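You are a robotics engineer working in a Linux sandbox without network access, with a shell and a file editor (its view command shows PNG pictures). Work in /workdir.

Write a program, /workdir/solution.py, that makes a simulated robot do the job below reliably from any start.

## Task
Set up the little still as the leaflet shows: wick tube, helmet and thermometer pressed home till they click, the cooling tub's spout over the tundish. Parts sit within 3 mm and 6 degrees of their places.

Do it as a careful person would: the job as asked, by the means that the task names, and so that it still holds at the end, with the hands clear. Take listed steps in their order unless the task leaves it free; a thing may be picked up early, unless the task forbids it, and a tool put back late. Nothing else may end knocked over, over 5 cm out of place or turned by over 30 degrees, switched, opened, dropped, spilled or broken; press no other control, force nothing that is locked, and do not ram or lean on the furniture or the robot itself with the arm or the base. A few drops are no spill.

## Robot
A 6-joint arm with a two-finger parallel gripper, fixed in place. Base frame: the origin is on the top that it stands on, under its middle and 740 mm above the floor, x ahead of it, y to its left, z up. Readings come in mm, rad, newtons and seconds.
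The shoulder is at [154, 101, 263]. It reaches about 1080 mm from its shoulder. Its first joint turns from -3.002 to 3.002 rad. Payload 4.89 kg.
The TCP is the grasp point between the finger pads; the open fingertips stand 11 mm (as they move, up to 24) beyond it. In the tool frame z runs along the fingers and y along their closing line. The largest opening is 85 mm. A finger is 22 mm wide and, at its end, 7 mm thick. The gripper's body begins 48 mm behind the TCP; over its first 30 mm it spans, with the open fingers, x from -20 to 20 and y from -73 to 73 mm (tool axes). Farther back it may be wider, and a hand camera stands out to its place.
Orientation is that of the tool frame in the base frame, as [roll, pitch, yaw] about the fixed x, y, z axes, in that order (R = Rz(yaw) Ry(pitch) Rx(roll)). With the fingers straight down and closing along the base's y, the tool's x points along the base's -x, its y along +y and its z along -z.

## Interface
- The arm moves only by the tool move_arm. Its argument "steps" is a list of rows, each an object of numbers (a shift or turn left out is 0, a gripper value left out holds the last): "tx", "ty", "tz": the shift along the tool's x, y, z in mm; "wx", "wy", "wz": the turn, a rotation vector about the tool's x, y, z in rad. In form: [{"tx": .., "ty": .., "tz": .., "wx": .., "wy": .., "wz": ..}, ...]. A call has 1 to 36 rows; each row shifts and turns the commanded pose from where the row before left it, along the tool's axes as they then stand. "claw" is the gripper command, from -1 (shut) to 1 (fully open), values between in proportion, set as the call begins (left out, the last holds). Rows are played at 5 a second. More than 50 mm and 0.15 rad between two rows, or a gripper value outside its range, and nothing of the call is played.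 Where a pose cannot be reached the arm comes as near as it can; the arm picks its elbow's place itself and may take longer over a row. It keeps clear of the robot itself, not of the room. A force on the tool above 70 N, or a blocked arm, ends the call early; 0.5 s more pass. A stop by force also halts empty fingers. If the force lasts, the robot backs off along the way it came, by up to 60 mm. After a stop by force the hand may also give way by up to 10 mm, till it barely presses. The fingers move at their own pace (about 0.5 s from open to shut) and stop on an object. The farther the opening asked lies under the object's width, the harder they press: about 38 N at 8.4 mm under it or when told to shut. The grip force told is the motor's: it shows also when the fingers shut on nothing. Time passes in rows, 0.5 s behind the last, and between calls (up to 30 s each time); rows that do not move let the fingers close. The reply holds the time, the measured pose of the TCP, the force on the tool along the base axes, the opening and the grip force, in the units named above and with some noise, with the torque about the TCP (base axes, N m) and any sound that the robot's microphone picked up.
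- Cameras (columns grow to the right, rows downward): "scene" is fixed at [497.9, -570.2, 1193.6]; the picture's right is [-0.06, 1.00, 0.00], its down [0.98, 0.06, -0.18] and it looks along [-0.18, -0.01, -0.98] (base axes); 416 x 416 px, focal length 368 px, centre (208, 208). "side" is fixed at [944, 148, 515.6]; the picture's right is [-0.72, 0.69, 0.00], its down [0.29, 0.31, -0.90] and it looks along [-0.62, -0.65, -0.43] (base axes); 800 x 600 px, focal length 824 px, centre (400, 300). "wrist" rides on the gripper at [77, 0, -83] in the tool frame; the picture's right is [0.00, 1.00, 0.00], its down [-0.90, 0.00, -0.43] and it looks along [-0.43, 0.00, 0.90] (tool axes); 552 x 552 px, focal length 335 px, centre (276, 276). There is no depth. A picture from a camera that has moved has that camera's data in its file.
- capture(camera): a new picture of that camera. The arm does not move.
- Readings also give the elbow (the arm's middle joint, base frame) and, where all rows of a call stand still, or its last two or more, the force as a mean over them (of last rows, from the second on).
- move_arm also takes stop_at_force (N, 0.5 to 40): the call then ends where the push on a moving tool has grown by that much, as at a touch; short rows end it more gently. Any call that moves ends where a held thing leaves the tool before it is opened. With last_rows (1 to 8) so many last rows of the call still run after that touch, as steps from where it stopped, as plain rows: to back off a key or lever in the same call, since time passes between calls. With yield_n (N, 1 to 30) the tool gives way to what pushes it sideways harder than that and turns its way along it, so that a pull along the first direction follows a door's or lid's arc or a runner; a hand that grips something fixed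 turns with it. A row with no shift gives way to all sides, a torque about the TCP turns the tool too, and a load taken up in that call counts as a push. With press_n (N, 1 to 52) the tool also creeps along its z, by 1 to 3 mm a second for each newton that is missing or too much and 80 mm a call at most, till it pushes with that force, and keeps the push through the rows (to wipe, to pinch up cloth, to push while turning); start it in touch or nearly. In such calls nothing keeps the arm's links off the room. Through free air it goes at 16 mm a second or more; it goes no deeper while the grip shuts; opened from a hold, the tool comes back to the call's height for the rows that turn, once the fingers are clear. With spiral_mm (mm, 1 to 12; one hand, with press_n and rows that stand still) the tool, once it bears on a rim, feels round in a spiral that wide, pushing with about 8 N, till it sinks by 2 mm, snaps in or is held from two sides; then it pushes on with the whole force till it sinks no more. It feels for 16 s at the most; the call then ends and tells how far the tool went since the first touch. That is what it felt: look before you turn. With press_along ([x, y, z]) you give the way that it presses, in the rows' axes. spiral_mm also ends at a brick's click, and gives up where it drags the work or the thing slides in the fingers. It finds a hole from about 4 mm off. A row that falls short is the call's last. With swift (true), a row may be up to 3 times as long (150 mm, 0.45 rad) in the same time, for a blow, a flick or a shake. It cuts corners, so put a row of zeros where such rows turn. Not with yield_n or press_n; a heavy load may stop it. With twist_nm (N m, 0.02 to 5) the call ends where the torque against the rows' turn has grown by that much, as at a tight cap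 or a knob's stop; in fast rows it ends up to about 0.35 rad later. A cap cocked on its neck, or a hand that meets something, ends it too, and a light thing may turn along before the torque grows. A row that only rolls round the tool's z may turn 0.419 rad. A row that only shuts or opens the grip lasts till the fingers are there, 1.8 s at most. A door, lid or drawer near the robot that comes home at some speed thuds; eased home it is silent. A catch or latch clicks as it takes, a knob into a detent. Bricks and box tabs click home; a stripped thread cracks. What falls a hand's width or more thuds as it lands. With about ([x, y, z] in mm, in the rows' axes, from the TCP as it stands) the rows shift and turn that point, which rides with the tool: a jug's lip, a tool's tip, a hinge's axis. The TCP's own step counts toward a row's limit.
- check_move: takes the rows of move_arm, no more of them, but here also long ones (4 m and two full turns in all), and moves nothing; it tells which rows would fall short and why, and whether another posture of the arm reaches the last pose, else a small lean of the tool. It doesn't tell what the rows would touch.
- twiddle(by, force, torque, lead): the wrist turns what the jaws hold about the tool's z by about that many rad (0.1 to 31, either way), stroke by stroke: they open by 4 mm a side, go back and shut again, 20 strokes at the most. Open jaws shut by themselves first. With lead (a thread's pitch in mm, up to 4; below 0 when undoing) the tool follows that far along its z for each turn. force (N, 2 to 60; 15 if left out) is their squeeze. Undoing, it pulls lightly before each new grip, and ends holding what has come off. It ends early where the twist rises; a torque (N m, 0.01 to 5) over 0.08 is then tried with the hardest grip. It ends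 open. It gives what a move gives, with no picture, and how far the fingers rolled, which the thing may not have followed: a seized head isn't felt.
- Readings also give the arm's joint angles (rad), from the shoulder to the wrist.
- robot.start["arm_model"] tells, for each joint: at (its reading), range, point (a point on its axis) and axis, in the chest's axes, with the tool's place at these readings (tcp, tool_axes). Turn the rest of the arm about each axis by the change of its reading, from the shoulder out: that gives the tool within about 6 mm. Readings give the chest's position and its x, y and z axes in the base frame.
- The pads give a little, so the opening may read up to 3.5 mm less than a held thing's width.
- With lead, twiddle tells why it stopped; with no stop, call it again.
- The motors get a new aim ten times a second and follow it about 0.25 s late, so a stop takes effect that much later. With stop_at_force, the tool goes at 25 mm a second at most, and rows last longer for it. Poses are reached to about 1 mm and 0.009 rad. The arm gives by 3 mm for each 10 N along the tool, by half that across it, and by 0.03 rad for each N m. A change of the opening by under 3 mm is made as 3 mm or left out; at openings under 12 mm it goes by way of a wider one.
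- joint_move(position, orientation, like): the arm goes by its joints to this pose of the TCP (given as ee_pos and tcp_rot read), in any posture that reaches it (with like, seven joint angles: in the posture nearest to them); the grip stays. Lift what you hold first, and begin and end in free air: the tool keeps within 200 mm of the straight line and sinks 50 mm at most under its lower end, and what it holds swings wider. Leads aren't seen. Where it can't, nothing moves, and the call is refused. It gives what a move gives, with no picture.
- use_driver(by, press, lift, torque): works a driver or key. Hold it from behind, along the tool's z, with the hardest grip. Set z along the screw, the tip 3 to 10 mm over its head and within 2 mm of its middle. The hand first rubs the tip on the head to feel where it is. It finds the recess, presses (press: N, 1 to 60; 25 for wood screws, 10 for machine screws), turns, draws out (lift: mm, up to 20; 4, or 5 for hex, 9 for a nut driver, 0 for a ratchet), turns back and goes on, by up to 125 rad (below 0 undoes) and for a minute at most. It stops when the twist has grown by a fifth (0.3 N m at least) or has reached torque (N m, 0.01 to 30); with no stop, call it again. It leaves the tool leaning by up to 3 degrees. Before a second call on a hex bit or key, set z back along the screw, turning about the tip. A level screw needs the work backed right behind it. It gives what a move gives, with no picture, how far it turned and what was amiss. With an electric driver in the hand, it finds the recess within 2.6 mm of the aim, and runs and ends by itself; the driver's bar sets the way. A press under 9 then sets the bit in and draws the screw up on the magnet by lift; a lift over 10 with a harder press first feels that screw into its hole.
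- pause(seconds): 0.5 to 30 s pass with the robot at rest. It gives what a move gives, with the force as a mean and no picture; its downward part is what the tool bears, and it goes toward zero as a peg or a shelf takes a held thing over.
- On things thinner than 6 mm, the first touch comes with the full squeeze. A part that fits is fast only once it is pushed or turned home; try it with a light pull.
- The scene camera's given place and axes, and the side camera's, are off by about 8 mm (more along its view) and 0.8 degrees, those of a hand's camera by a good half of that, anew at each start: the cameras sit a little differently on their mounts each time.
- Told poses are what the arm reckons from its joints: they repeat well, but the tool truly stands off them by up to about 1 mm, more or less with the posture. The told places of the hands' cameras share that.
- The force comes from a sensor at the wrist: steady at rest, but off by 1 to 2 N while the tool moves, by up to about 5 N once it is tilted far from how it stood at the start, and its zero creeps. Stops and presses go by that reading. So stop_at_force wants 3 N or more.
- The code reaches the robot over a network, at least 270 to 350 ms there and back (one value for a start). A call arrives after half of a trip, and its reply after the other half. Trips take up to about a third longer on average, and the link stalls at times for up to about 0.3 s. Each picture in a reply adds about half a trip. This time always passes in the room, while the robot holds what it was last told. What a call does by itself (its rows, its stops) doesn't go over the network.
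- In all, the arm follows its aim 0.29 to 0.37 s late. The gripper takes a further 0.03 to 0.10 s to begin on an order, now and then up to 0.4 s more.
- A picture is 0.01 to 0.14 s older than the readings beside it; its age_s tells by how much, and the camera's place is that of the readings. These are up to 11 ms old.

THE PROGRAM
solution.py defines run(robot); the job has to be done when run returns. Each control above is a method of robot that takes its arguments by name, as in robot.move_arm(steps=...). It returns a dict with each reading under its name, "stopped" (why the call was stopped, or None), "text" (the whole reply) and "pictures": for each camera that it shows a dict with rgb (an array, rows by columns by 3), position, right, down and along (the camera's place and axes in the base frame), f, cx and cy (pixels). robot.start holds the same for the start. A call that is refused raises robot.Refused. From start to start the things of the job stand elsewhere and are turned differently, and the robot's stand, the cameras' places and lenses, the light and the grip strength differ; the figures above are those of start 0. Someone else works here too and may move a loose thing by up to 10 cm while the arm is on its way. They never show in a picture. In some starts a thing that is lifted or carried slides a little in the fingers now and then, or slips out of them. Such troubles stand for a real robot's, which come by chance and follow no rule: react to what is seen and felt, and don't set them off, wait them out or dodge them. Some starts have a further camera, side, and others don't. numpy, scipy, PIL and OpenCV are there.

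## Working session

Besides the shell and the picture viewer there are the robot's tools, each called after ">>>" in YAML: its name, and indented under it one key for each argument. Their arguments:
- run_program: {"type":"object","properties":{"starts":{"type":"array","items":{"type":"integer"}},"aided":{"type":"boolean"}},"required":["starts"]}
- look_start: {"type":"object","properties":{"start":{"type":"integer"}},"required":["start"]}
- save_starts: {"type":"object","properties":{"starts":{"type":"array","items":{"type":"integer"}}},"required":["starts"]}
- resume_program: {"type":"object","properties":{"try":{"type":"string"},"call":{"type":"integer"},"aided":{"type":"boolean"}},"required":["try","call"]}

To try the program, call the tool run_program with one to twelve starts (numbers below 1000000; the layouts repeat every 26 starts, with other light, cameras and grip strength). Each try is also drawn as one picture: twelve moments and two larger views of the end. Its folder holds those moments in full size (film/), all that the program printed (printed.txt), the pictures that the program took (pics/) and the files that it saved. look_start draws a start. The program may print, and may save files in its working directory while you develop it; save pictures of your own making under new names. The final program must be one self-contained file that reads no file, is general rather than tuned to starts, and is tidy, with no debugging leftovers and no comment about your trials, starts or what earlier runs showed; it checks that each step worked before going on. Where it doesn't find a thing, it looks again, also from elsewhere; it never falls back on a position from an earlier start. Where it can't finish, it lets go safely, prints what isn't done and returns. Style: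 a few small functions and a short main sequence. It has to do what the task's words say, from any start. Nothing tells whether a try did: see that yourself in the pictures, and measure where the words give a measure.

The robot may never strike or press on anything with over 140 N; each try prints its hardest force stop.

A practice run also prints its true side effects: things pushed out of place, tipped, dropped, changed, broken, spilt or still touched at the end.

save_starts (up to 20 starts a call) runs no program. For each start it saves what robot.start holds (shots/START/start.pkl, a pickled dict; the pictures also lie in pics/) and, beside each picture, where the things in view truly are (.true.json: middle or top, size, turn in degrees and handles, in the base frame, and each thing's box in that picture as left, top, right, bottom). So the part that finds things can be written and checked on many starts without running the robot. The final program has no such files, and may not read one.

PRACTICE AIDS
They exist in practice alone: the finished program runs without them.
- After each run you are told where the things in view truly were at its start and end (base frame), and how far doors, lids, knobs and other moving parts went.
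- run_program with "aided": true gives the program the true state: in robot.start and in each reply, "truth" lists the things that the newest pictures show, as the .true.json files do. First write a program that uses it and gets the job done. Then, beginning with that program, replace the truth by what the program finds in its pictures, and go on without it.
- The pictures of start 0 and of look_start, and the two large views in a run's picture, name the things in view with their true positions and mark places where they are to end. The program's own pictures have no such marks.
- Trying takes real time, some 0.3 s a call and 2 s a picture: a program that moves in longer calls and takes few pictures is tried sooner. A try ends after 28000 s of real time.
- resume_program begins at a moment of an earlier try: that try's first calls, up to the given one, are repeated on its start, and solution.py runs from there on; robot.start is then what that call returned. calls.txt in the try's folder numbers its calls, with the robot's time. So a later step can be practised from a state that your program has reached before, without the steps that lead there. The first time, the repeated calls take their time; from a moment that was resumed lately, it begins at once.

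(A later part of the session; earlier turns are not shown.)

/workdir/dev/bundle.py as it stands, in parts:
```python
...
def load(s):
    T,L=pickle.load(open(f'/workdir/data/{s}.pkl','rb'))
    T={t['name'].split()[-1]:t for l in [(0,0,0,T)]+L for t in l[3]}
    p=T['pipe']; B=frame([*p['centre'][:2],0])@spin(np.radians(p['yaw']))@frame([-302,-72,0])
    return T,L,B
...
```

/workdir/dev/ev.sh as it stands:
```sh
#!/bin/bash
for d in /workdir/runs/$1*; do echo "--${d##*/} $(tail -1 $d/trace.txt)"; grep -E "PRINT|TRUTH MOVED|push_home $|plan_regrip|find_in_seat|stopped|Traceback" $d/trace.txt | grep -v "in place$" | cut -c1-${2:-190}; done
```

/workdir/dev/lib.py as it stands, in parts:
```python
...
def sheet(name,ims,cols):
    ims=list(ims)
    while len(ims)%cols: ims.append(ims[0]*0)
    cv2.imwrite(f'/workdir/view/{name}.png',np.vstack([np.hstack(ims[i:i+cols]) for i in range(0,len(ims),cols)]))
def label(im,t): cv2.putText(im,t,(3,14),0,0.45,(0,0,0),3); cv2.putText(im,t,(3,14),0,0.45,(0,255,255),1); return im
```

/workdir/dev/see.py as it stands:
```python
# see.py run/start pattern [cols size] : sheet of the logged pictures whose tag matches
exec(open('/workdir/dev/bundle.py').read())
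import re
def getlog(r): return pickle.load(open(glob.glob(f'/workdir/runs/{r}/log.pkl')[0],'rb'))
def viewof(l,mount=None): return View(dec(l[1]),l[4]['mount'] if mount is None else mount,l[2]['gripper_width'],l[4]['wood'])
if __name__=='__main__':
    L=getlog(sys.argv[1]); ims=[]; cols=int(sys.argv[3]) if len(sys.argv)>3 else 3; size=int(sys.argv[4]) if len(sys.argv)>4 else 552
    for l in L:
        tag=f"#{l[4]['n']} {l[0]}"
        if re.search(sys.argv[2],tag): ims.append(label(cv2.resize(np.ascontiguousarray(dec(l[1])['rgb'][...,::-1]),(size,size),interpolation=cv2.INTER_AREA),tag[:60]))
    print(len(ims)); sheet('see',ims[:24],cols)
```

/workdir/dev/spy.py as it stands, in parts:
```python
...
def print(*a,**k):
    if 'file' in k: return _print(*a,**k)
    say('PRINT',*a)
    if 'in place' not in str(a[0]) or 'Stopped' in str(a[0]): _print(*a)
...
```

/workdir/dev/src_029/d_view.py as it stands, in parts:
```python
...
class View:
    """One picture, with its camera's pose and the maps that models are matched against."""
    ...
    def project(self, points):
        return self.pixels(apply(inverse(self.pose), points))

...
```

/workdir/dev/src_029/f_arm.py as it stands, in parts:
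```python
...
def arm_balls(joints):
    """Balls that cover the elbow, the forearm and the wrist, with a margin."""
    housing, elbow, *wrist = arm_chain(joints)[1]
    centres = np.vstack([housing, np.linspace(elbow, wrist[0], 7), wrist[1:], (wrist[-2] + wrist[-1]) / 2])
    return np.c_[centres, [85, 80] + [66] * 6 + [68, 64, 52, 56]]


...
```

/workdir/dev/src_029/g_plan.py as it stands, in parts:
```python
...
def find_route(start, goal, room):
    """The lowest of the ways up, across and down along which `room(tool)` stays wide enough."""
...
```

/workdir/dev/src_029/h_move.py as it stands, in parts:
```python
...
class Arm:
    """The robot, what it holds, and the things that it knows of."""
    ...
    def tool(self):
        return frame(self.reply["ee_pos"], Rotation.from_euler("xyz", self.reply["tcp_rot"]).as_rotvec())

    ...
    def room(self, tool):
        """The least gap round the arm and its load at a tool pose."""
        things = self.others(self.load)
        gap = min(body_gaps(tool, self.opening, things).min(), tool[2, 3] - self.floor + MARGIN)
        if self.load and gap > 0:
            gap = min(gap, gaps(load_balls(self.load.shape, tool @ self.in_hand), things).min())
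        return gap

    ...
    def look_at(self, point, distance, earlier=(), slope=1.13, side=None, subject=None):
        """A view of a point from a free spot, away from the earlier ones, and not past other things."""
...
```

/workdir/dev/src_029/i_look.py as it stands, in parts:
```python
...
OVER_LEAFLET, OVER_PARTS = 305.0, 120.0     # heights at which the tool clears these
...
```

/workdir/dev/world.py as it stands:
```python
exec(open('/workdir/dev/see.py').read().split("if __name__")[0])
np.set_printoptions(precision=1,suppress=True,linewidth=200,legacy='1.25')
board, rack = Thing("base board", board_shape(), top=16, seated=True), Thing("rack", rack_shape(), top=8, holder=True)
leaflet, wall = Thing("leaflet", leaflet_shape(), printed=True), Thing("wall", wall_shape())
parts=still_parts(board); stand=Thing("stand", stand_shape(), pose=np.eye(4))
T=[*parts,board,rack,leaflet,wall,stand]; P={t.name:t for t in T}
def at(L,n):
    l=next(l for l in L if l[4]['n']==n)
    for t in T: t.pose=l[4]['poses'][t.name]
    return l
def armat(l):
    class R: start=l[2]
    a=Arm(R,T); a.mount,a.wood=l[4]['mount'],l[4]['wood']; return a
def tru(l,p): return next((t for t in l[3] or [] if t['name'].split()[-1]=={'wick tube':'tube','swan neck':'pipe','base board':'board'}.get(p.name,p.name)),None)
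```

>>> run_program:
  starts: [130,131,132,133,136,139,141,142,143]
  aided: true

```text
start 130: the program ran to its end; ended at 1309 s after 600 calls; force stops 0; side effects: none; picture: runs/029_start130/film.png
truly, at the start (base frame, mm): spirit burner middle [165.0, -695.0, 16.0], turned -86.0 degrees; iron trivet middle [414.0, -958.0, 35.0], turned 72.0 degrees; copper boiler middle [505.0, -675.0, 36.0], turned 0.0 degrees; mash sieve middle [124.0, -579.0, 16.0], turned -174.0 degrees; sample flask middle [400.0, -334.0, 22.0], turned 27.0 degrees; enamel tundish middle [148.0, -516.0, 16.0], turned -56.0 degrees; cooling tub middle [160.0, -399.0, 34.0], turned 84.0 degrees; copper worm middle [302.0, -392.0, 42.0], turned 174.0 degrees; swan neck pipe middle [229.0, -251.0, 53.0], turned 90.0 degrees; brass wick tube middle [416.0, -415.0, 10.0], turned -153.0 degrees; copper helmet middle [334.0, -829.0, 35.0], turned -73.0 degrees; still thermometer middle [409.0, -197.0, 12.0], turned -168.0 degrees
truly, at the end (base frame, mm): spirit burner middle [291.0, -630.0, 32.0], turned -88.0 degrees; iron trivet middle [290.0, -630.0, 51.0], turned 90.0 degrees; copper boiler middle [291.0, -630.0, 116.0], turned -14.0 degrees; mash sieve middle [291.0, -630.0, 149.0], turned -160.0 degrees; sample flask middle [349.0, -471.0, 38.0], turned 26.0 degrees; enamel tundish middle [349.0, -470.0, 62.0], turned -27.0 degrees; cooling tub middle [306.0, -470.0, 126.0], turned 90.0 degrees; copper worm middle [288.0, -469.0, 138.0], turned -76.0 degrees; swan neck pipe middle [290.0, -550.0, 206.0], turned 91.0 degrees; brass wick tube middle [291.0, -630.0, 52.0], turned 103.0 degrees; copper helmet middle [291.0, -630.0, 177.0], turned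 -71.0 degrees; still thermometer middle [291.0, -630.0, 252.0], turned 163.0 degrees
wick tube: something has been moved

start 131: the program ran to its end; ended at 1861 s after 821 calls; force stops 0; side effects: none; picture: runs/029_start131/film.png
truly, at the start (base frame, mm): spirit burner middle [502.0, -738.0, 16.0], turned -107.0 degrees; iron trivet middle [351.0, -942.0, 35.0], turned -53.0 degrees; copper boiler middle [387.0, -765.0, 36.0], turned 51.0 degrees; mash sieve middle [213.0, -678.0, 16.0], turned 143.0 degrees; sample flask middle [347.0, -340.0, 22.0], turned 4.0 degrees; enamel tundish middle [367.0, -233.0, 16.0], turned 115.0 degrees; cooling tub middle [425.0, -44.0, 34.0], turned -55.0 degrees; copper worm middle [443.0, -359.0, 42.0], turned 134.0 degrees; swan neck pipe middle [230.0, -200.0, 53.0], turned 90.0 degrees; brass wick tube middle [215.0, -494.0, 10.0], turned 109.0 degrees; copper helmet middle [187.0, -808.0, 35.0], turned -55.0 degrees; still thermometer middle [447.0, -486.0, 12.0], turned 154.0 degrees
truly, at the end (base frame, mm): spirit burner middle [290.0, -578.0, 32.0], turned -123.0 degrees; iron trivet middle [290.0, -580.0, 51.0], turned -30.0 degrees; copper boiler middle [291.0, -579.0, 116.0], turned 96.0 degrees; mash sieve middle [290.0, -578.0, 149.0], turned 19.0 degrees; sample flask middle [349.0, -419.0, 38.0], turned -86.0 degrees; enamel tundish middle [349.0, -419.0, 62.0], turned 115.0 degrees; cooling tub middle [307.0, -419.0, 126.0], turned 89.0 degrees; copper worm middle [290.0, -419.0, 138.0], turned 101.0 degrees; swan neck pipe middle [290.0, -499.0, 206.0], turned 90.0 degrees; copper helmet middle [291.0, -579.0, 177.0], turned -48.0 degrees; still thermometer middle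 [290.0, -579.0, 252.0], turned 169.0 degrees
wick tube: something has been moved
trivet: it does not sit right
trivet: it has moved

start 132: the program ran to its end; ended at 1115 s after 538 calls; force stops 0; side effects: none; picture: runs/029_start132/film.png
truly, at the start (base frame, mm): spirit burner middle [449.0, -407.0, 16.0], turned 133.0 degrees; iron trivet middle [339.0, -937.0, 35.0], turned -61.0 degrees; copper boiler middle [401.0, -779.0, 36.0], turned 2.0 degrees; mash sieve middle [272.0, -722.0, 16.0], turned 87.0 degrees; sample flask middle [392.0, -296.0, 22.0], turned 34.0 degrees; enamel tundish middle [457.0, -33.0, 16.0], turned -141.0 degrees; cooling tub middle [468.0, -211.0, 34.0], turned 73.0 degrees; copper worm middle [145.0, -387.0, 42.0], turned -34.0 degrees; swan neck pipe middle [228.0, -200.0, 53.0], turned 90.0 degrees; brass wick tube middle [163.0, -579.0, 10.0], turned 17.0 degrees; copper helmet middle [461.0, -598.0, 35.0], turned -83.0 degrees; still thermometer middle [440.0, -515.0, 12.0], turned 89.0 degrees
truly, at the end (base frame, mm): spirit burner middle [289.0, -579.0, 32.0], turned 102.0 degrees; iron trivet middle [289.0, -578.0, 51.0], turned -30.0 degrees; copper boiler middle [289.0, -577.0, 116.0], turned -12.0 degrees; mash sieve middle [290.0, -577.0, 149.0], turned 100.0 degrees; sample flask middle [348.0, -419.0, 38.0], turned 49.0 degrees; enamel tundish middle [348.0, -419.0, 62.0], turned -157.0 degrees; cooling tub middle [306.0, -418.0, 126.0], turned 90.0 degrees; copper worm middle [289.0, -418.0, 138.0], turned -5.0 degrees; swan neck pipe middle [289.0, -497.0, 207.0], turned 90.0 degrees; copper helmet middle [289.0, -577.0, 177.0], turned -96.0 degrees; still thermometer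 middle [289.0, -577.0, 252.0], turned 102.0 degrees

start 133: the program ran to its end; ended at 1157 s after 544 calls; force stops 0; side effects: none; picture: runs/029_start133/film.png
truly, at the start (base frame, mm): spirit burner middle [497.0, -784.0, 16.0], turned -130.0 degrees; iron trivet middle [270.0, -975.0, 35.0], turned -58.0 degrees; copper boiler middle [304.0, -807.0, 36.0], turned -85.0 degrees; mash sieve middle [402.0, -661.0, 16.0], turned 1.0 degrees; sample flask middle [397.0, -90.0, 22.0], turned -21.0 degrees; enamel tundish middle [391.0, -373.0, 16.0], turned 35.0 degrees; cooling tub middle [478.0, -533.0, 34.0], turned 122.0 degrees; copper worm middle [227.0, -383.0, 37.0], turned -139.0 degrees; swan neck pipe middle [229.0, -251.0, 53.0], turned 90.0 degrees; brass wick tube middle [411.0, -153.0, 10.0], turned -14.0 degrees; copper helmet middle [457.0, -913.0, 35.0], turned 93.0 degrees; still thermometer middle [472.0, -342.0, 12.0], turned 17.0 degrees
truly, at the end (base frame, mm): spirit burner middle [290.0, -631.0, 32.0], turned -145.0 degrees; iron trivet middle [290.0, -630.0, 51.0], turned -30.0 degrees; copper boiler middle [290.0, -630.0, 116.0], turned -85.0 degrees; mash sieve middle [290.0, -630.0, 149.0], turned -15.0 degrees; sample flask middle [350.0, -469.0, 38.0], turned -21.0 degrees; enamel tundish middle [350.0, -469.0, 62.0], turned 35.0 degrees; cooling tub middle [306.0, -470.0, 126.0], turned 90.0 degrees; copper worm middle [289.0, -470.0, 138.0], turned -20.0 degrees; swan neck pipe middle [289.0, -550.0, 206.0], turned 90.0 degrees; brass wick tube middle [290.0, -631.0, 52.0], turned -89.0 degrees; copper helmet middle [290.0, -630.0, 177.0], turned 96.0 degrees; still thermometer middle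 [290.0, -629.0, 252.0], turned 1.0 degrees

start 136: the program ran to its end; ended at 1256 s after 592 calls; force stops 0; side effects: none; picture: runs/029_start136/film.png
truly, at the start (base frame, mm): spirit burner middle [294.0, -829.0, 16.0], turned -149.0 degrees; iron trivet middle [431.0, -629.0, 35.0], turned -39.0 degrees; copper boiler middle [254.0, -728.0, 36.0], turned -82.0 degrees; mash sieve middle [425.0, -894.0, 16.0], turned -15.0 degrees; sample flask middle [407.0, -320.0, 22.0], turned -123.0 degrees; enamel tundish middle [465.0, -211.0, 16.0], turned -88.0 degrees; cooling tub middle [420.0, -111.0, 34.0], turned -125.0 degrees; copper worm middle [375.0, -251.0, 42.0], turned -68.0 degrees; swan neck pipe middle [230.0, -201.0, 53.0], turned 90.0 degrees; brass wick tube middle [123.0, -293.0, 10.0], turned 33.0 degrees; copper helmet middle [409.0, -780.0, 35.0], turned 137.0 degrees; still thermometer middle [484.0, -382.0, 12.0], turned 131.0 degrees; leaflet middle [-12.0, -823.0, 133.0], turned 93.0 degrees
truly, at the end (base frame, mm): spirit burner middle [289.0, -580.0, 32.0], turned -149.0 degrees; iron trivet middle [290.0, -580.0, 51.0], turned -149.0 degrees; copper boiler middle [289.0, -580.0, 116.0], turned 22.0 degrees; mash sieve middle [289.0, -580.0, 149.0], turned -44.0 degrees; sample flask middle [350.0, -420.0, 38.0], turned -92.0 degrees; enamel tundish middle [350.0, -420.0, 62.0], turned -163.0 degrees; cooling tub middle [306.0, -421.0, 126.0], turned 90.0 degrees; copper worm middle [289.0, -420.0, 138.0], turned -87.0 degrees; swan neck pipe middle [290.0, -501.0, 206.0], turned 90.0 degrees; brass wick tube middle [289.0, -580.0, 52.0], turned 124.0 degrees; copper helmet middle [289.0, -580.0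, 177.0], turned 130.0 degrees; still thermometer middle [290.0, -580.0, 252.0], turned 101.0 degrees
burner: something has been moved
trivet: it slipped out of the fingers

start 139: the program ran to its end; ended at 1168 s after 551 calls; force stops 0; side effects: none; picture: runs/029_start139/film.png
truly, at the start (base frame, mm): spirit burner middle [446.0, -915.0, 16.0], turned -81.0 degrees; iron trivet middle [352.0, -933.0, 35.0], turned -91.0 degrees; copper boiler middle [322.0, -740.0, 36.0], turned -152.0 degrees; mash sieve middle [462.0, -522.0, 16.0], turned 142.0 degrees; sample flask middle [483.0, -434.0, 22.0], turned -70.0 degrees; enamel tundish middle [419.0, -86.0, 16.0], turned -172.0 degrees; cooling tub middle [486.0, -244.0, 34.0], turned 125.0 degrees; copper worm middle [368.0, -304.0, 42.0], turned 101.0 degrees; swan neck pipe middle [229.0, -201.0, 53.0], turned 90.0 degrees; brass wick tube middle [428.0, -320.0, 10.0], turned -69.0 degrees; copper helmet middle [452.0, -700.0, 35.0], turned -66.0 degrees; still thermometer middle [162.0, -473.0, 12.0], turned -169.0 degrees
truly, at the end (base frame, mm): spirit burner middle [289.0, -580.0, 32.0], turned -113.0 degrees; iron trivet middle [289.0, -580.0, 51.0], turned 90.0 degrees; copper boiler middle [289.0, -579.0, 116.0], turned -151.0 degrees; mash sieve middle [289.0, -579.0, 149.0], turned 113.0 degrees; sample flask middle [349.0, -421.0, 38.0], turned -70.0 degrees; enamel tundish middle [349.0, -421.0, 62.0], turned 173.0 degrees; cooling tub middle [306.0, -420.0, 126.0], turned 90.0 degrees; copper worm middle [289.0, -420.0, 138.0], turned 90.0 degrees; swan neck pipe middle [290.0, -501.0, 207.0], turned 90.0 degrees; copper helmet middle [289.0, -579.0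, 177.0], turned -74.0 degrees; still thermometer middle [289.0, -580.0, 252.0], turned 115.0 degrees

start 141: the program ran to its end; ended at 1086 s after 522 calls; force stops 0; side effects: none; picture: runs/029_start141/film.png
truly, at the start (base frame, mm): spirit burner middle [491.0, -363.0, 16.0], turned 132.0 degrees; iron trivet middle [257.0, -673.0, 35.0], turned 152.0 degrees; copper boiler middle [413.0, -694.0, 36.0], turned 110.0 degrees; mash sieve middle [439.0, -582.0, 16.0], turned -69.0 degrees; sample flask middle [480.0, -250.0, 22.0], turned -67.0 degrees; enamel tundish middle [127.0, -401.0, 16.0], turned 69.0 degrees; cooling tub middle [409.0, -143.0, 34.0], turned 68.0 degrees; copper worm middle [419.0, -15.0, 42.0], turned 20.0 degrees; swan neck pipe middle [230.0, -100.0, 53.0], turned 90.0 degrees; brass wick tube middle [382.0, -219.0, 10.0], turned -103.0 degrees; copper helmet middle [475.0, -807.0, 35.0], turned 172.0 degrees; still thermometer middle [408.0, -421.0, 12.0], turned -104.0 degrees; leaflet middle [41.0, -658.0, 133.0], turned 87.0 degrees
truly, at the end (base frame, mm): spirit burner middle [290.0, -480.0, 32.0], turned 116.0 degrees; iron trivet middle [291.0, -479.0, 51.0], turned -150.0 degrees; copper boiler middle [290.0, -478.0, 116.0], turned 108.0 degrees; mash sieve middle [290.0, -478.0, 149.0], turned -68.0 degrees; sample flask middle [350.0, -319.0, 38.0], turned -128.0 degrees; enamel tundish middle [350.0, -319.0, 62.0], turned 39.0 degrees; cooling tub middle [307.0, -319.0, 126.0], turned 90.0 degrees; copper worm middle [290.0, -318.0, 138.0], turned -40.0 degrees; swan neck pipe middle [291.0, -400.0, 206.0], turned 90.0 degrees; brass wick tube middle [290.0, -480.0, 52.0],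 turned -88.0 degrees; copper helmet middle [290.0, -478.0, 177.0], turned 157.0 degrees; still thermometer middle [291.0, -479.0, 252.0], turned -179.0 degrees

start 142: the program ran to its end; ended at 1140 s after 550 calls; force stops 0; side effects: none; picture: runs/029_start142/film.png
truly, at the start (base frame, mm): spirit burner middle [338.0, -748.0, 16.0], turned -43.0 degrees; iron trivet middle [252.0, -856.0, 35.0], turned -80.0 degrees; copper boiler middle [461.0, -668.0, 36.0], turned -118.0 degrees; mash sieve middle [157.0, -445.0, 16.0], turned -18.0 degrees; sample flask middle [479.0, -409.0, 22.0], turned -160.0 degrees; enamel tundish middle [170.0, -325.0, 16.0], turned 64.0 degrees; cooling tub middle [424.0, -166.0, 34.0], turned -55.0 degrees; copper worm middle [390.0, -322.0, 42.0], turned -75.0 degrees; swan neck pipe middle [229.0, -201.0, 53.0], turned 90.0 degrees; brass wick tube middle [144.0, -385.0, 10.0], turned -8.0 degrees; copper helmet middle [399.0, -837.0, 35.0], turned -84.0 degrees; still thermometer middle [478.0, -272.0, 12.0], turned 162.0 degrees; leaflet middle [59.0, -749.0, 133.0], turned 94.0 degrees
truly, at the end (base frame, mm): spirit burner middle [290.0, -580.0, 32.0], turned -42.0 degrees; iron trivet middle [289.0, -579.0, 51.0], turned -150.0 degrees; copper boiler middle [290.0, -578.0, 116.0], turned -133.0 degrees; mash sieve middle [290.0, -578.0, 149.0], turned -4.0 degrees; sample flask middle [350.0, -419.0, 38.0], turned -173.0 degrees; enamel tundish middle [350.0, -419.0, 62.0], turned 139.0 degrees; cooling tub middle [307.0, -419.0, 126.0], turned 90.0 degrees; copper worm middle [291.0, -419.0, 138.0], turned -85.0 degrees; swan neck pipe middle [290.0, -499.0, 206.0], turned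 90.0 degrees; brass wick tube middle [290.0, -580.0, 52.0], turned 10.0 degrees; copper helmet middle [290.0, -578.0, 177.0], turned -100.0 degrees; still thermometer middle [290.0, -578.0, 252.0], turned 127.0 degrees

start 143: the program ran to its end; ended at 0 s after 0 calls; force stops 0; side effects: none; picture: runs/029_start143/film.png
truly, at the start (base frame, mm): spirit burner middle [384.0, -796.0, 16.0], turned -179.0 degrees; iron trivet middle [235.0, -930.0, 35.0], turned 37.0 degrees; copper boiler middle [269.0, -749.0, 36.0], turned 137.0 degrees; mash sieve middle [416.0, -523.0, 16.0], turned -98.0 degrees; sample flask middle [436.0, -617.0, 22.0], turned 126.0 degrees; enamel tundish middle [160.0, -463.0, 16.0], turned -78.0 degrees; cooling tub middle [-16.0, -549.0, 34.0], turned -104.0 degrees; copper worm middle [410.0, -429.0, 42.0], turned 51.0 degrees; swan neck pipe middle [180.0, -251.0, 53.0], turned 90.0 degrees; brass wick tube middle [140.0, -631.0, 10.0], turned -44.0 degrees; copper helmet middle [351.0, -931.0, 35.0], turned -88.0 degrees; still thermometer middle [367.0, -626.0, 12.0], turned -3.0 degrees; leaflet middle [-32.0, -872.0, 133.0], turned 83.0 degrees
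truly, at the end (base frame, mm): spirit burner middle [384.0, -796.0, 16.0], turned -179.0 degrees; iron trivet middle [235.0, -930.0, 35.0], turned 37.0 degrees; copper boiler middle [269.0, -749.0, 36.0], turned 137.0 degrees; mash sieve middle [416.0, -523.0, 16.0], turned -98.0 degrees; sample flask middle [436.0, -617.0, 22.0], turned 126.0 degrees; enamel tundish middle [160.0, -463.0, 16.0], turned -78.0 degrees; cooling tub middle [-16.0, -549.0, 34.0], turned -104.0 degrees; copper worm middle [410.0, -429.0, 42.0], turned 51.0 degrees; swan neck pipe middle [180.0, -251.0, 53.0], turned 90.0 degrees; brass wick tube middle [140.0, -631.0, 10.0], turned -44.0 degrees; copper helmet middle [351.0, -931.0, 35.0], turned -88.0 degrees; still thermometer middle [367.0, -626.0, 12.0], turned -3.0 degrees; leaflet middle [-32.0, -872.0, 133.0], turned 83.0 degrees
Stopped, as the base board is not in sight. Not done: burner, wick tube, trivet, boiler, sieve, helmet, flask, tundish, tub, worm, swan neck, thermometer.
```

>>> save_starts:
  starts: [143,144,145,146,147,148,149,150,151,152,153,154,155,156,157,158,159,160,161,162]

```text
shots/143: start.pkl, pics/000_scene.true.json, pics/000_wrist.true.json, pics/000_side.true.json
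shots/144: start.pkl, pics/000_scene.true.json, pics/000_wrist.true.json, pics/000_side.true.json
shots/145: start.pkl, pics/000_scene.true.json, pics/000_wrist.true.json, pics/000_side.true.json
shots/146: start.pkl, pics/000_scene.true.json, pics/000_wrist.true.json, pics/000_side.true.json
shots/147: start.pkl, pics/000_scene.true.json, pics/000_wrist.true.json, pics/000_side.true.json
shots/148: start.pkl, pics/000_scene.true.json, pics/000_wrist.true.json, pics/000_side.true.json
shots/149: start.pkl, pics/000_scene.true.json, pics/000_wrist.true.json, pics/000_side.true.json
shots/150: start.pkl, pics/000_scene.true.json, pics/000_wrist.true.json, pics/000_side.true.json
shots/151: start.pkl, pics/000_scene.true.json, pics/000_wrist.true.json, pics/000_side.true.json
shots/152: start.pkl, pics/000_scene.true.json, pics/000_wrist.true.json, pics/000_side.true.json
shots/153: start.pkl, pics/000_scene.true.json, pics/000_wrist.true.json, pics/000_side.true.json
shots/154: start.pkl, pics/000_scene.true.json, pics/000_wrist.true.json, pics/000_side.true.json
shots/155: start.pkl, pics/000_scene.true.json, pics/000_wrist.true.json, pics/000_side.true.json
shots/156: start.pkl, pics/000_scene.true.json, pics/000_wrist.true.json, pics/000_side.true.json
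shots/157: start.pkl, pics/000_scene.true.json, pics/000_wrist.true.json, pics/000_side.true.json
shots/158: start.pkl, pics/000_scene.true.json, pics/000_wrist.true.json, pics/000_side.true.json
shots/159: start.pkl, pics/000_scene.true.json, pics/000_wrist.true.json, pics/000_side.true.json
shots/160: start.pkl, pics/000_scene.true.json, pics/000_wrist.true.json, pics/000_side.true.json
shots/161: start.pkl, pics/000_scene.true.json, pics/000_wrist.true.json, pics/000_side.true.json
shots/162: start.pkl, pics/000_scene.true.json, pics/000_wrist.true.json, pics/000_side.true.json
```

```bash
cd /workdir; dev/ev.sh 029 150 | grep -vE "TRUTH|^--029_start1(32|33|39|41|42)"; ls shots | tr '\n' ' '
```

```text
--029_start130 #600 END 1308.4 243.257882775
#84 PRINT wick tube: something has been moved
#110   plan_regrip cost 11.5 lean 2/4 to [ 452.7 -437.    28.4] tilt 49 36s
--029_start131 #821 END 1860.7 427.151007555
#92 PRINT wick tube: something has been moved
#133   plan_regrip cost 20.1 lean 15/41 to [ 455.5 -611.8   27.9] tilt 49 69s
#242    MOVE trivet:lower<seat<put<move_home ['press_n', 'spiral_mm'] wrist_force: [-0.2, -1.4, -1.9] | gripper_width: 13.7 | the tool went since the 
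#305 PRINT trivet: it does not sit right
#379 PRINT trivet: it has moved
--029_start136 #592 END 1256.1 248.663700388
#47 PRINT burner: something has been moved
#154    MOVE trivet:follow<shift<take<move_home [] wrist_force: [-0.4, -0.2, 0.0] | gripper_width: 0.0 | stopped in row 2: the held thing left the too
#154 PRINT trivet: it slipped out of the fingers
--029_start143 #0 END 0.0 21.338622366
#0 PRINT Stopped, as the base board is not in sight. Not done: burner, wick tube, trivet, boiler, sieve, helmet, flask, tundish, tub, worm, swan neck,
0 1 10 11 12 13 14 143 144 145 146 147 148 149 15 150 151 152 153 154 155 156 157 158 159 16 160 161 162 17 18 19 2 20 21 22 23 24 25 26 27 28 29 3 30 31 32 33 34 35 36 37 38 39 4 5 6 7 8 9 
```

```bash
cd /workdir; export OMP_NUM_THREADS=1 OPENBLAS_NUM_THREADS=1; cat > dev/first.py <<'E'
# first.py starts... : can the first move be planned?
exec(open('/workdir/dev/world.py').read())
for s in sys.argv[1:]:
    class R: start=pickle.load(open(f'/workdir/shots/{s}/start.pkl','rb'))
    for t in T: t.pose=None
    stand.pose=np.eye(4); arm=Arm(R,T); arm.floor=OVER_LEAFLET; pic=R.start['pictures']['scene']
    eye,along=np.array(pic['position']),np.array(pic['along']); spot=eye-along*eye[2]/along[2]
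    got=[]
    def travel(goal,w): got.append(find_route(arm.tool,goal,arm.room) is not None)
    arm.travel=travel; arm.look=lambda:None
    try: arm.look_at(spot,500,slope=1.5)
    except Trouble as e: got.append(str(e))
    j=np.delete(R.start['joint angles'],2)
    print(s,got,arm.tool[:3,3].round(),'room',round(arm.room(arm.tool),1),(j*10).round(),flush=True)
E
python dev/first.py $(seq 143 162) $(seq 0 39) > /tmp/o.txt; grep -v "True" /tmp/o.txt; sort -k7 -n /tmp/o.txt | awk '{for(i=1;i<=NF;i++) if($i=="room") printf "%s:%s ",$1,$(i+1)}'; echo; head -4 /tmp/o.txt;  awk '/== trivet/{c=1} /== boiler/{c=0} c' runs/029_start131/trace.txt | grep -vE "recheck|let_go|jogged|find_nearby|sighted|misfit burner" | cut -c1-150 | head -40
```

```text
143 [False] [ -47. -558.  307.] room -26.6 [-20.   2.  17.  19.  16. -20.]
0:25.0 1:25.0 10:25.0 11:0.2 12:5.1 13:25.0 14:-0.8 143:-26.6 144:25.0 145:25.0 146:25.0 147:25.0 148:-15.6 15:13.9 153:25.0 154:25.0 155:16.8 156:25.0 157:25.0 158:25.0 159:12.8 16:7.9 160:23.1 161:-6.9 17:25.0 18:25.0 2:25.0 20:25.0 21:25.0 22:-2.5 23:25.0 24:16.8 25:17.7 26:25.0 27:21.9 28:25.0 29:25.0 3:20.0 30:25.0 31:1.4 32:21.2 34:25.0 36:10.1 37:5.9 38:19.0 39:25.0 4:25.0 5:25.0 6:25.0 7:25.0 8:6.1 9:25.0 152:11.7 33:16.5 162:16.6 35:16.7 151:20.3 150:23.8 149:25.0 19:25.0 
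143 [False] [ -47. -558.  307.] room -26.6 [-20.   2.  17.  19.  16. -20.]
144 [True] [ 324. -335.  388.] room 25.0 [-12.  -2.  19.  17.  16. -12.]
145 [True] [ 240. -536.  378.] room 25.0 [-15.   1.  16.  17.  16. -15.]
146 [True] [ 360. -406.  366.] room 25.0 [-12.   0.  18.  18.  16. -12.]
#212 == trivet 584.7 try 0 err [-0.3 -0.5  0. ] tilt 0.0/0 yaw 0.1
#212   plan_move cost 1.7 w 14.5 lift 14 lean 15/15 at [ 374.  -906.4   79.8]
#217   locate 0.47 moved [0.1 0.2 0. ] err [-0.3 -0.2  0. ] tilt 0.0/0 yaw 0.2
#223   locate 0.48 moved [ 0. -0.  0.] err [-0.3 -0.3  0. ] tilt 0.0/0 yaw 0.3
#229   locate 0.40 moved [ 0.6 -0.6  0. ] err [-0.7  0.1  0. ] tilt 0.0/0 yaw 5.9
#230   take width 13.7 F [-0.6 -0.8 -2.8]
#235   check_hold 0.34 d [ 0.3  0.1 -0. ] [0. 0. 0.] err [-0.7  0.7  0.2] tilt 0.2/0 yaw 4.9
#241    MOVE trivet:lower<seat<put<move_home ['press_n'] wrist_force: [-1.0, 2.5, 9.3] | gripper_width: 13.7
#242    MOVE trivet:lower<seat<put<move_home ['press_n', 'spiral_mm'] wrist_force: [-0.2, -1.4, -1.9] | gripper_width: 13.7 | the tool went since the 
#242   lower True [ 6.  -0.1  0.3] F [ 0.5 -0.7  0.8]
#244   press clicked False sank [-0.2 -0.6 -0.3] calls 2 F [-1.2  0.8 11.3]
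#247   seat True [ 6.  -0.7  0. ] F [-1.3 -1.8  4.6]
#253   misfit trivet 2.10 score 0.43 crown [ 0.1 -6.3  0.6] err [-0.8  2.1  0.7] tilt 3.0/0 yaw 5.6
#261   straighten 
#266   misfit trivet 2.80 score 0.33 crown [ 0.  -8.4 -1. ] err [-0.2  3.8 -0.7] tilt 7.6/0 yaw 9.2
#274   straighten 
#279   misfit trivet 2.52 score 0.26 crown [ 0.8 -7.5 -1.5] err [-0.6  6.  -1.2] tilt 8.1/0 yaw 10.7
#287   straighten 
#292   misfit trivet 3.07 score 0.28 crown [ 0.8 -9.2 -0.8] err [-0.1  6.7 -0.2] tilt 10.2/0 yaw 11.9
#300   straighten 
#305   misfit trivet 2.59 score 0.25 crown [ 0.5 -7.7 -1.6] err [-0.7  5.7 -1.3] tilt 8.0/0 yaw 10.9
#305 PRINT trivet: it does not sit right
#318   study trivet err [-0.8 -0.4  0. ] tilt 0.1/0 yaw 0.1 11s
#318 == trivet 845.6 try 1 err [-0.8 -0.4  0. ] tilt 0.1/0 yaw 0.1
#323   misfit trivet 2.59 score 0.25 crown [ 0.5 -7.7 -1.5] err [-0.8  5.9 -1.1] tilt 8.3/0 yaw 10.6
#331   straighten 
#336   misfit trivet 2.77 score 0.25 crown [ 0.6 -8.3 -1. ] err [ 0.6  6.5 -0.7] tilt 8.4/0 yaw 10.8
#344   straighten 
#349   misfit trivet inf score 0.17 crown [ 0.6 -8.3 -1. ] err [ 0.6  8.5 -0.7] tilt 8.4/0 yaw 12.8
#357   straighten 
#362   misfit trivet inf score 0.08 crown [ 0.6 -8.3 -1. ] err [ 1.6 11.5 -0.7] tilt 8.4/0 yaw 16.8
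#370   straighten 
#375   misfit trivet inf score 0.09 crown [ 0.6 -8.3 -1. ] err [ 1.6 12.5 -0.7] tilt 8.4/0 yaw 18.8
#375   plan_move cost 1.7 w 14.5 lift 29 lean 8/0 at [ 311.  -626.1   89.4]
#379   locate 0.38 moved [-2.4 -7.7  0. ] err [-0.8  4.8 -0.7] tilt 8.4/0 yaw 6.0
#379   take TROUBLE it has moved
#379 PRINT trivet: it has moved
#394   study trivet err [-0.5  0.3  0. ] tilt 0.6/0 yaw 0.7 8s
#394 == trivet 1060.1 try 2 err [-0.5  0.3  0. ] tilt 0.6/0 yaw 0.7
#394   plan_move cost 0.8 w 14.5 lift 26 lean 1/0 at [ 323.  -618.4   96.3]
```

```bash
cd /workdir; export OMP_NUM_THREADS=1 OPENBLAS_NUM_THREADS=1; cat > /tmp/t8.py <<'E'
exec(open('/workdir/dev/world.py').read())
ims=[]
for s in (143,148,161):
    st=pickle.load(open(f'/workdir/shots/{s}/start.pkl','rb')); j=np.delete(st['joint angles'],2)
    for cam in ('scene',):
        v=View(st['pictures'][cam]); im=cv2.resize(np.ascontiguousarray(v.rgb[...,::-1]),None,fx=1.1,fy=1.1)
        for z in range(100,801,50): cv2.circle(im,tuple((v.project(np.array([[-85,-180,z]]))[0]*1.1).astype(int)),2,(0,0,255),-1)
        for b in arm_balls(j): cv2.circle(im,tuple((v.project(b[None,:3])[0]*1.1).astype(int)),2,(0,255,0),-1)
        ims.append(label(im,str(s)))
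sheet('see',ims,3)
E
python /tmp/t8.py
```

```text
(no output)
```

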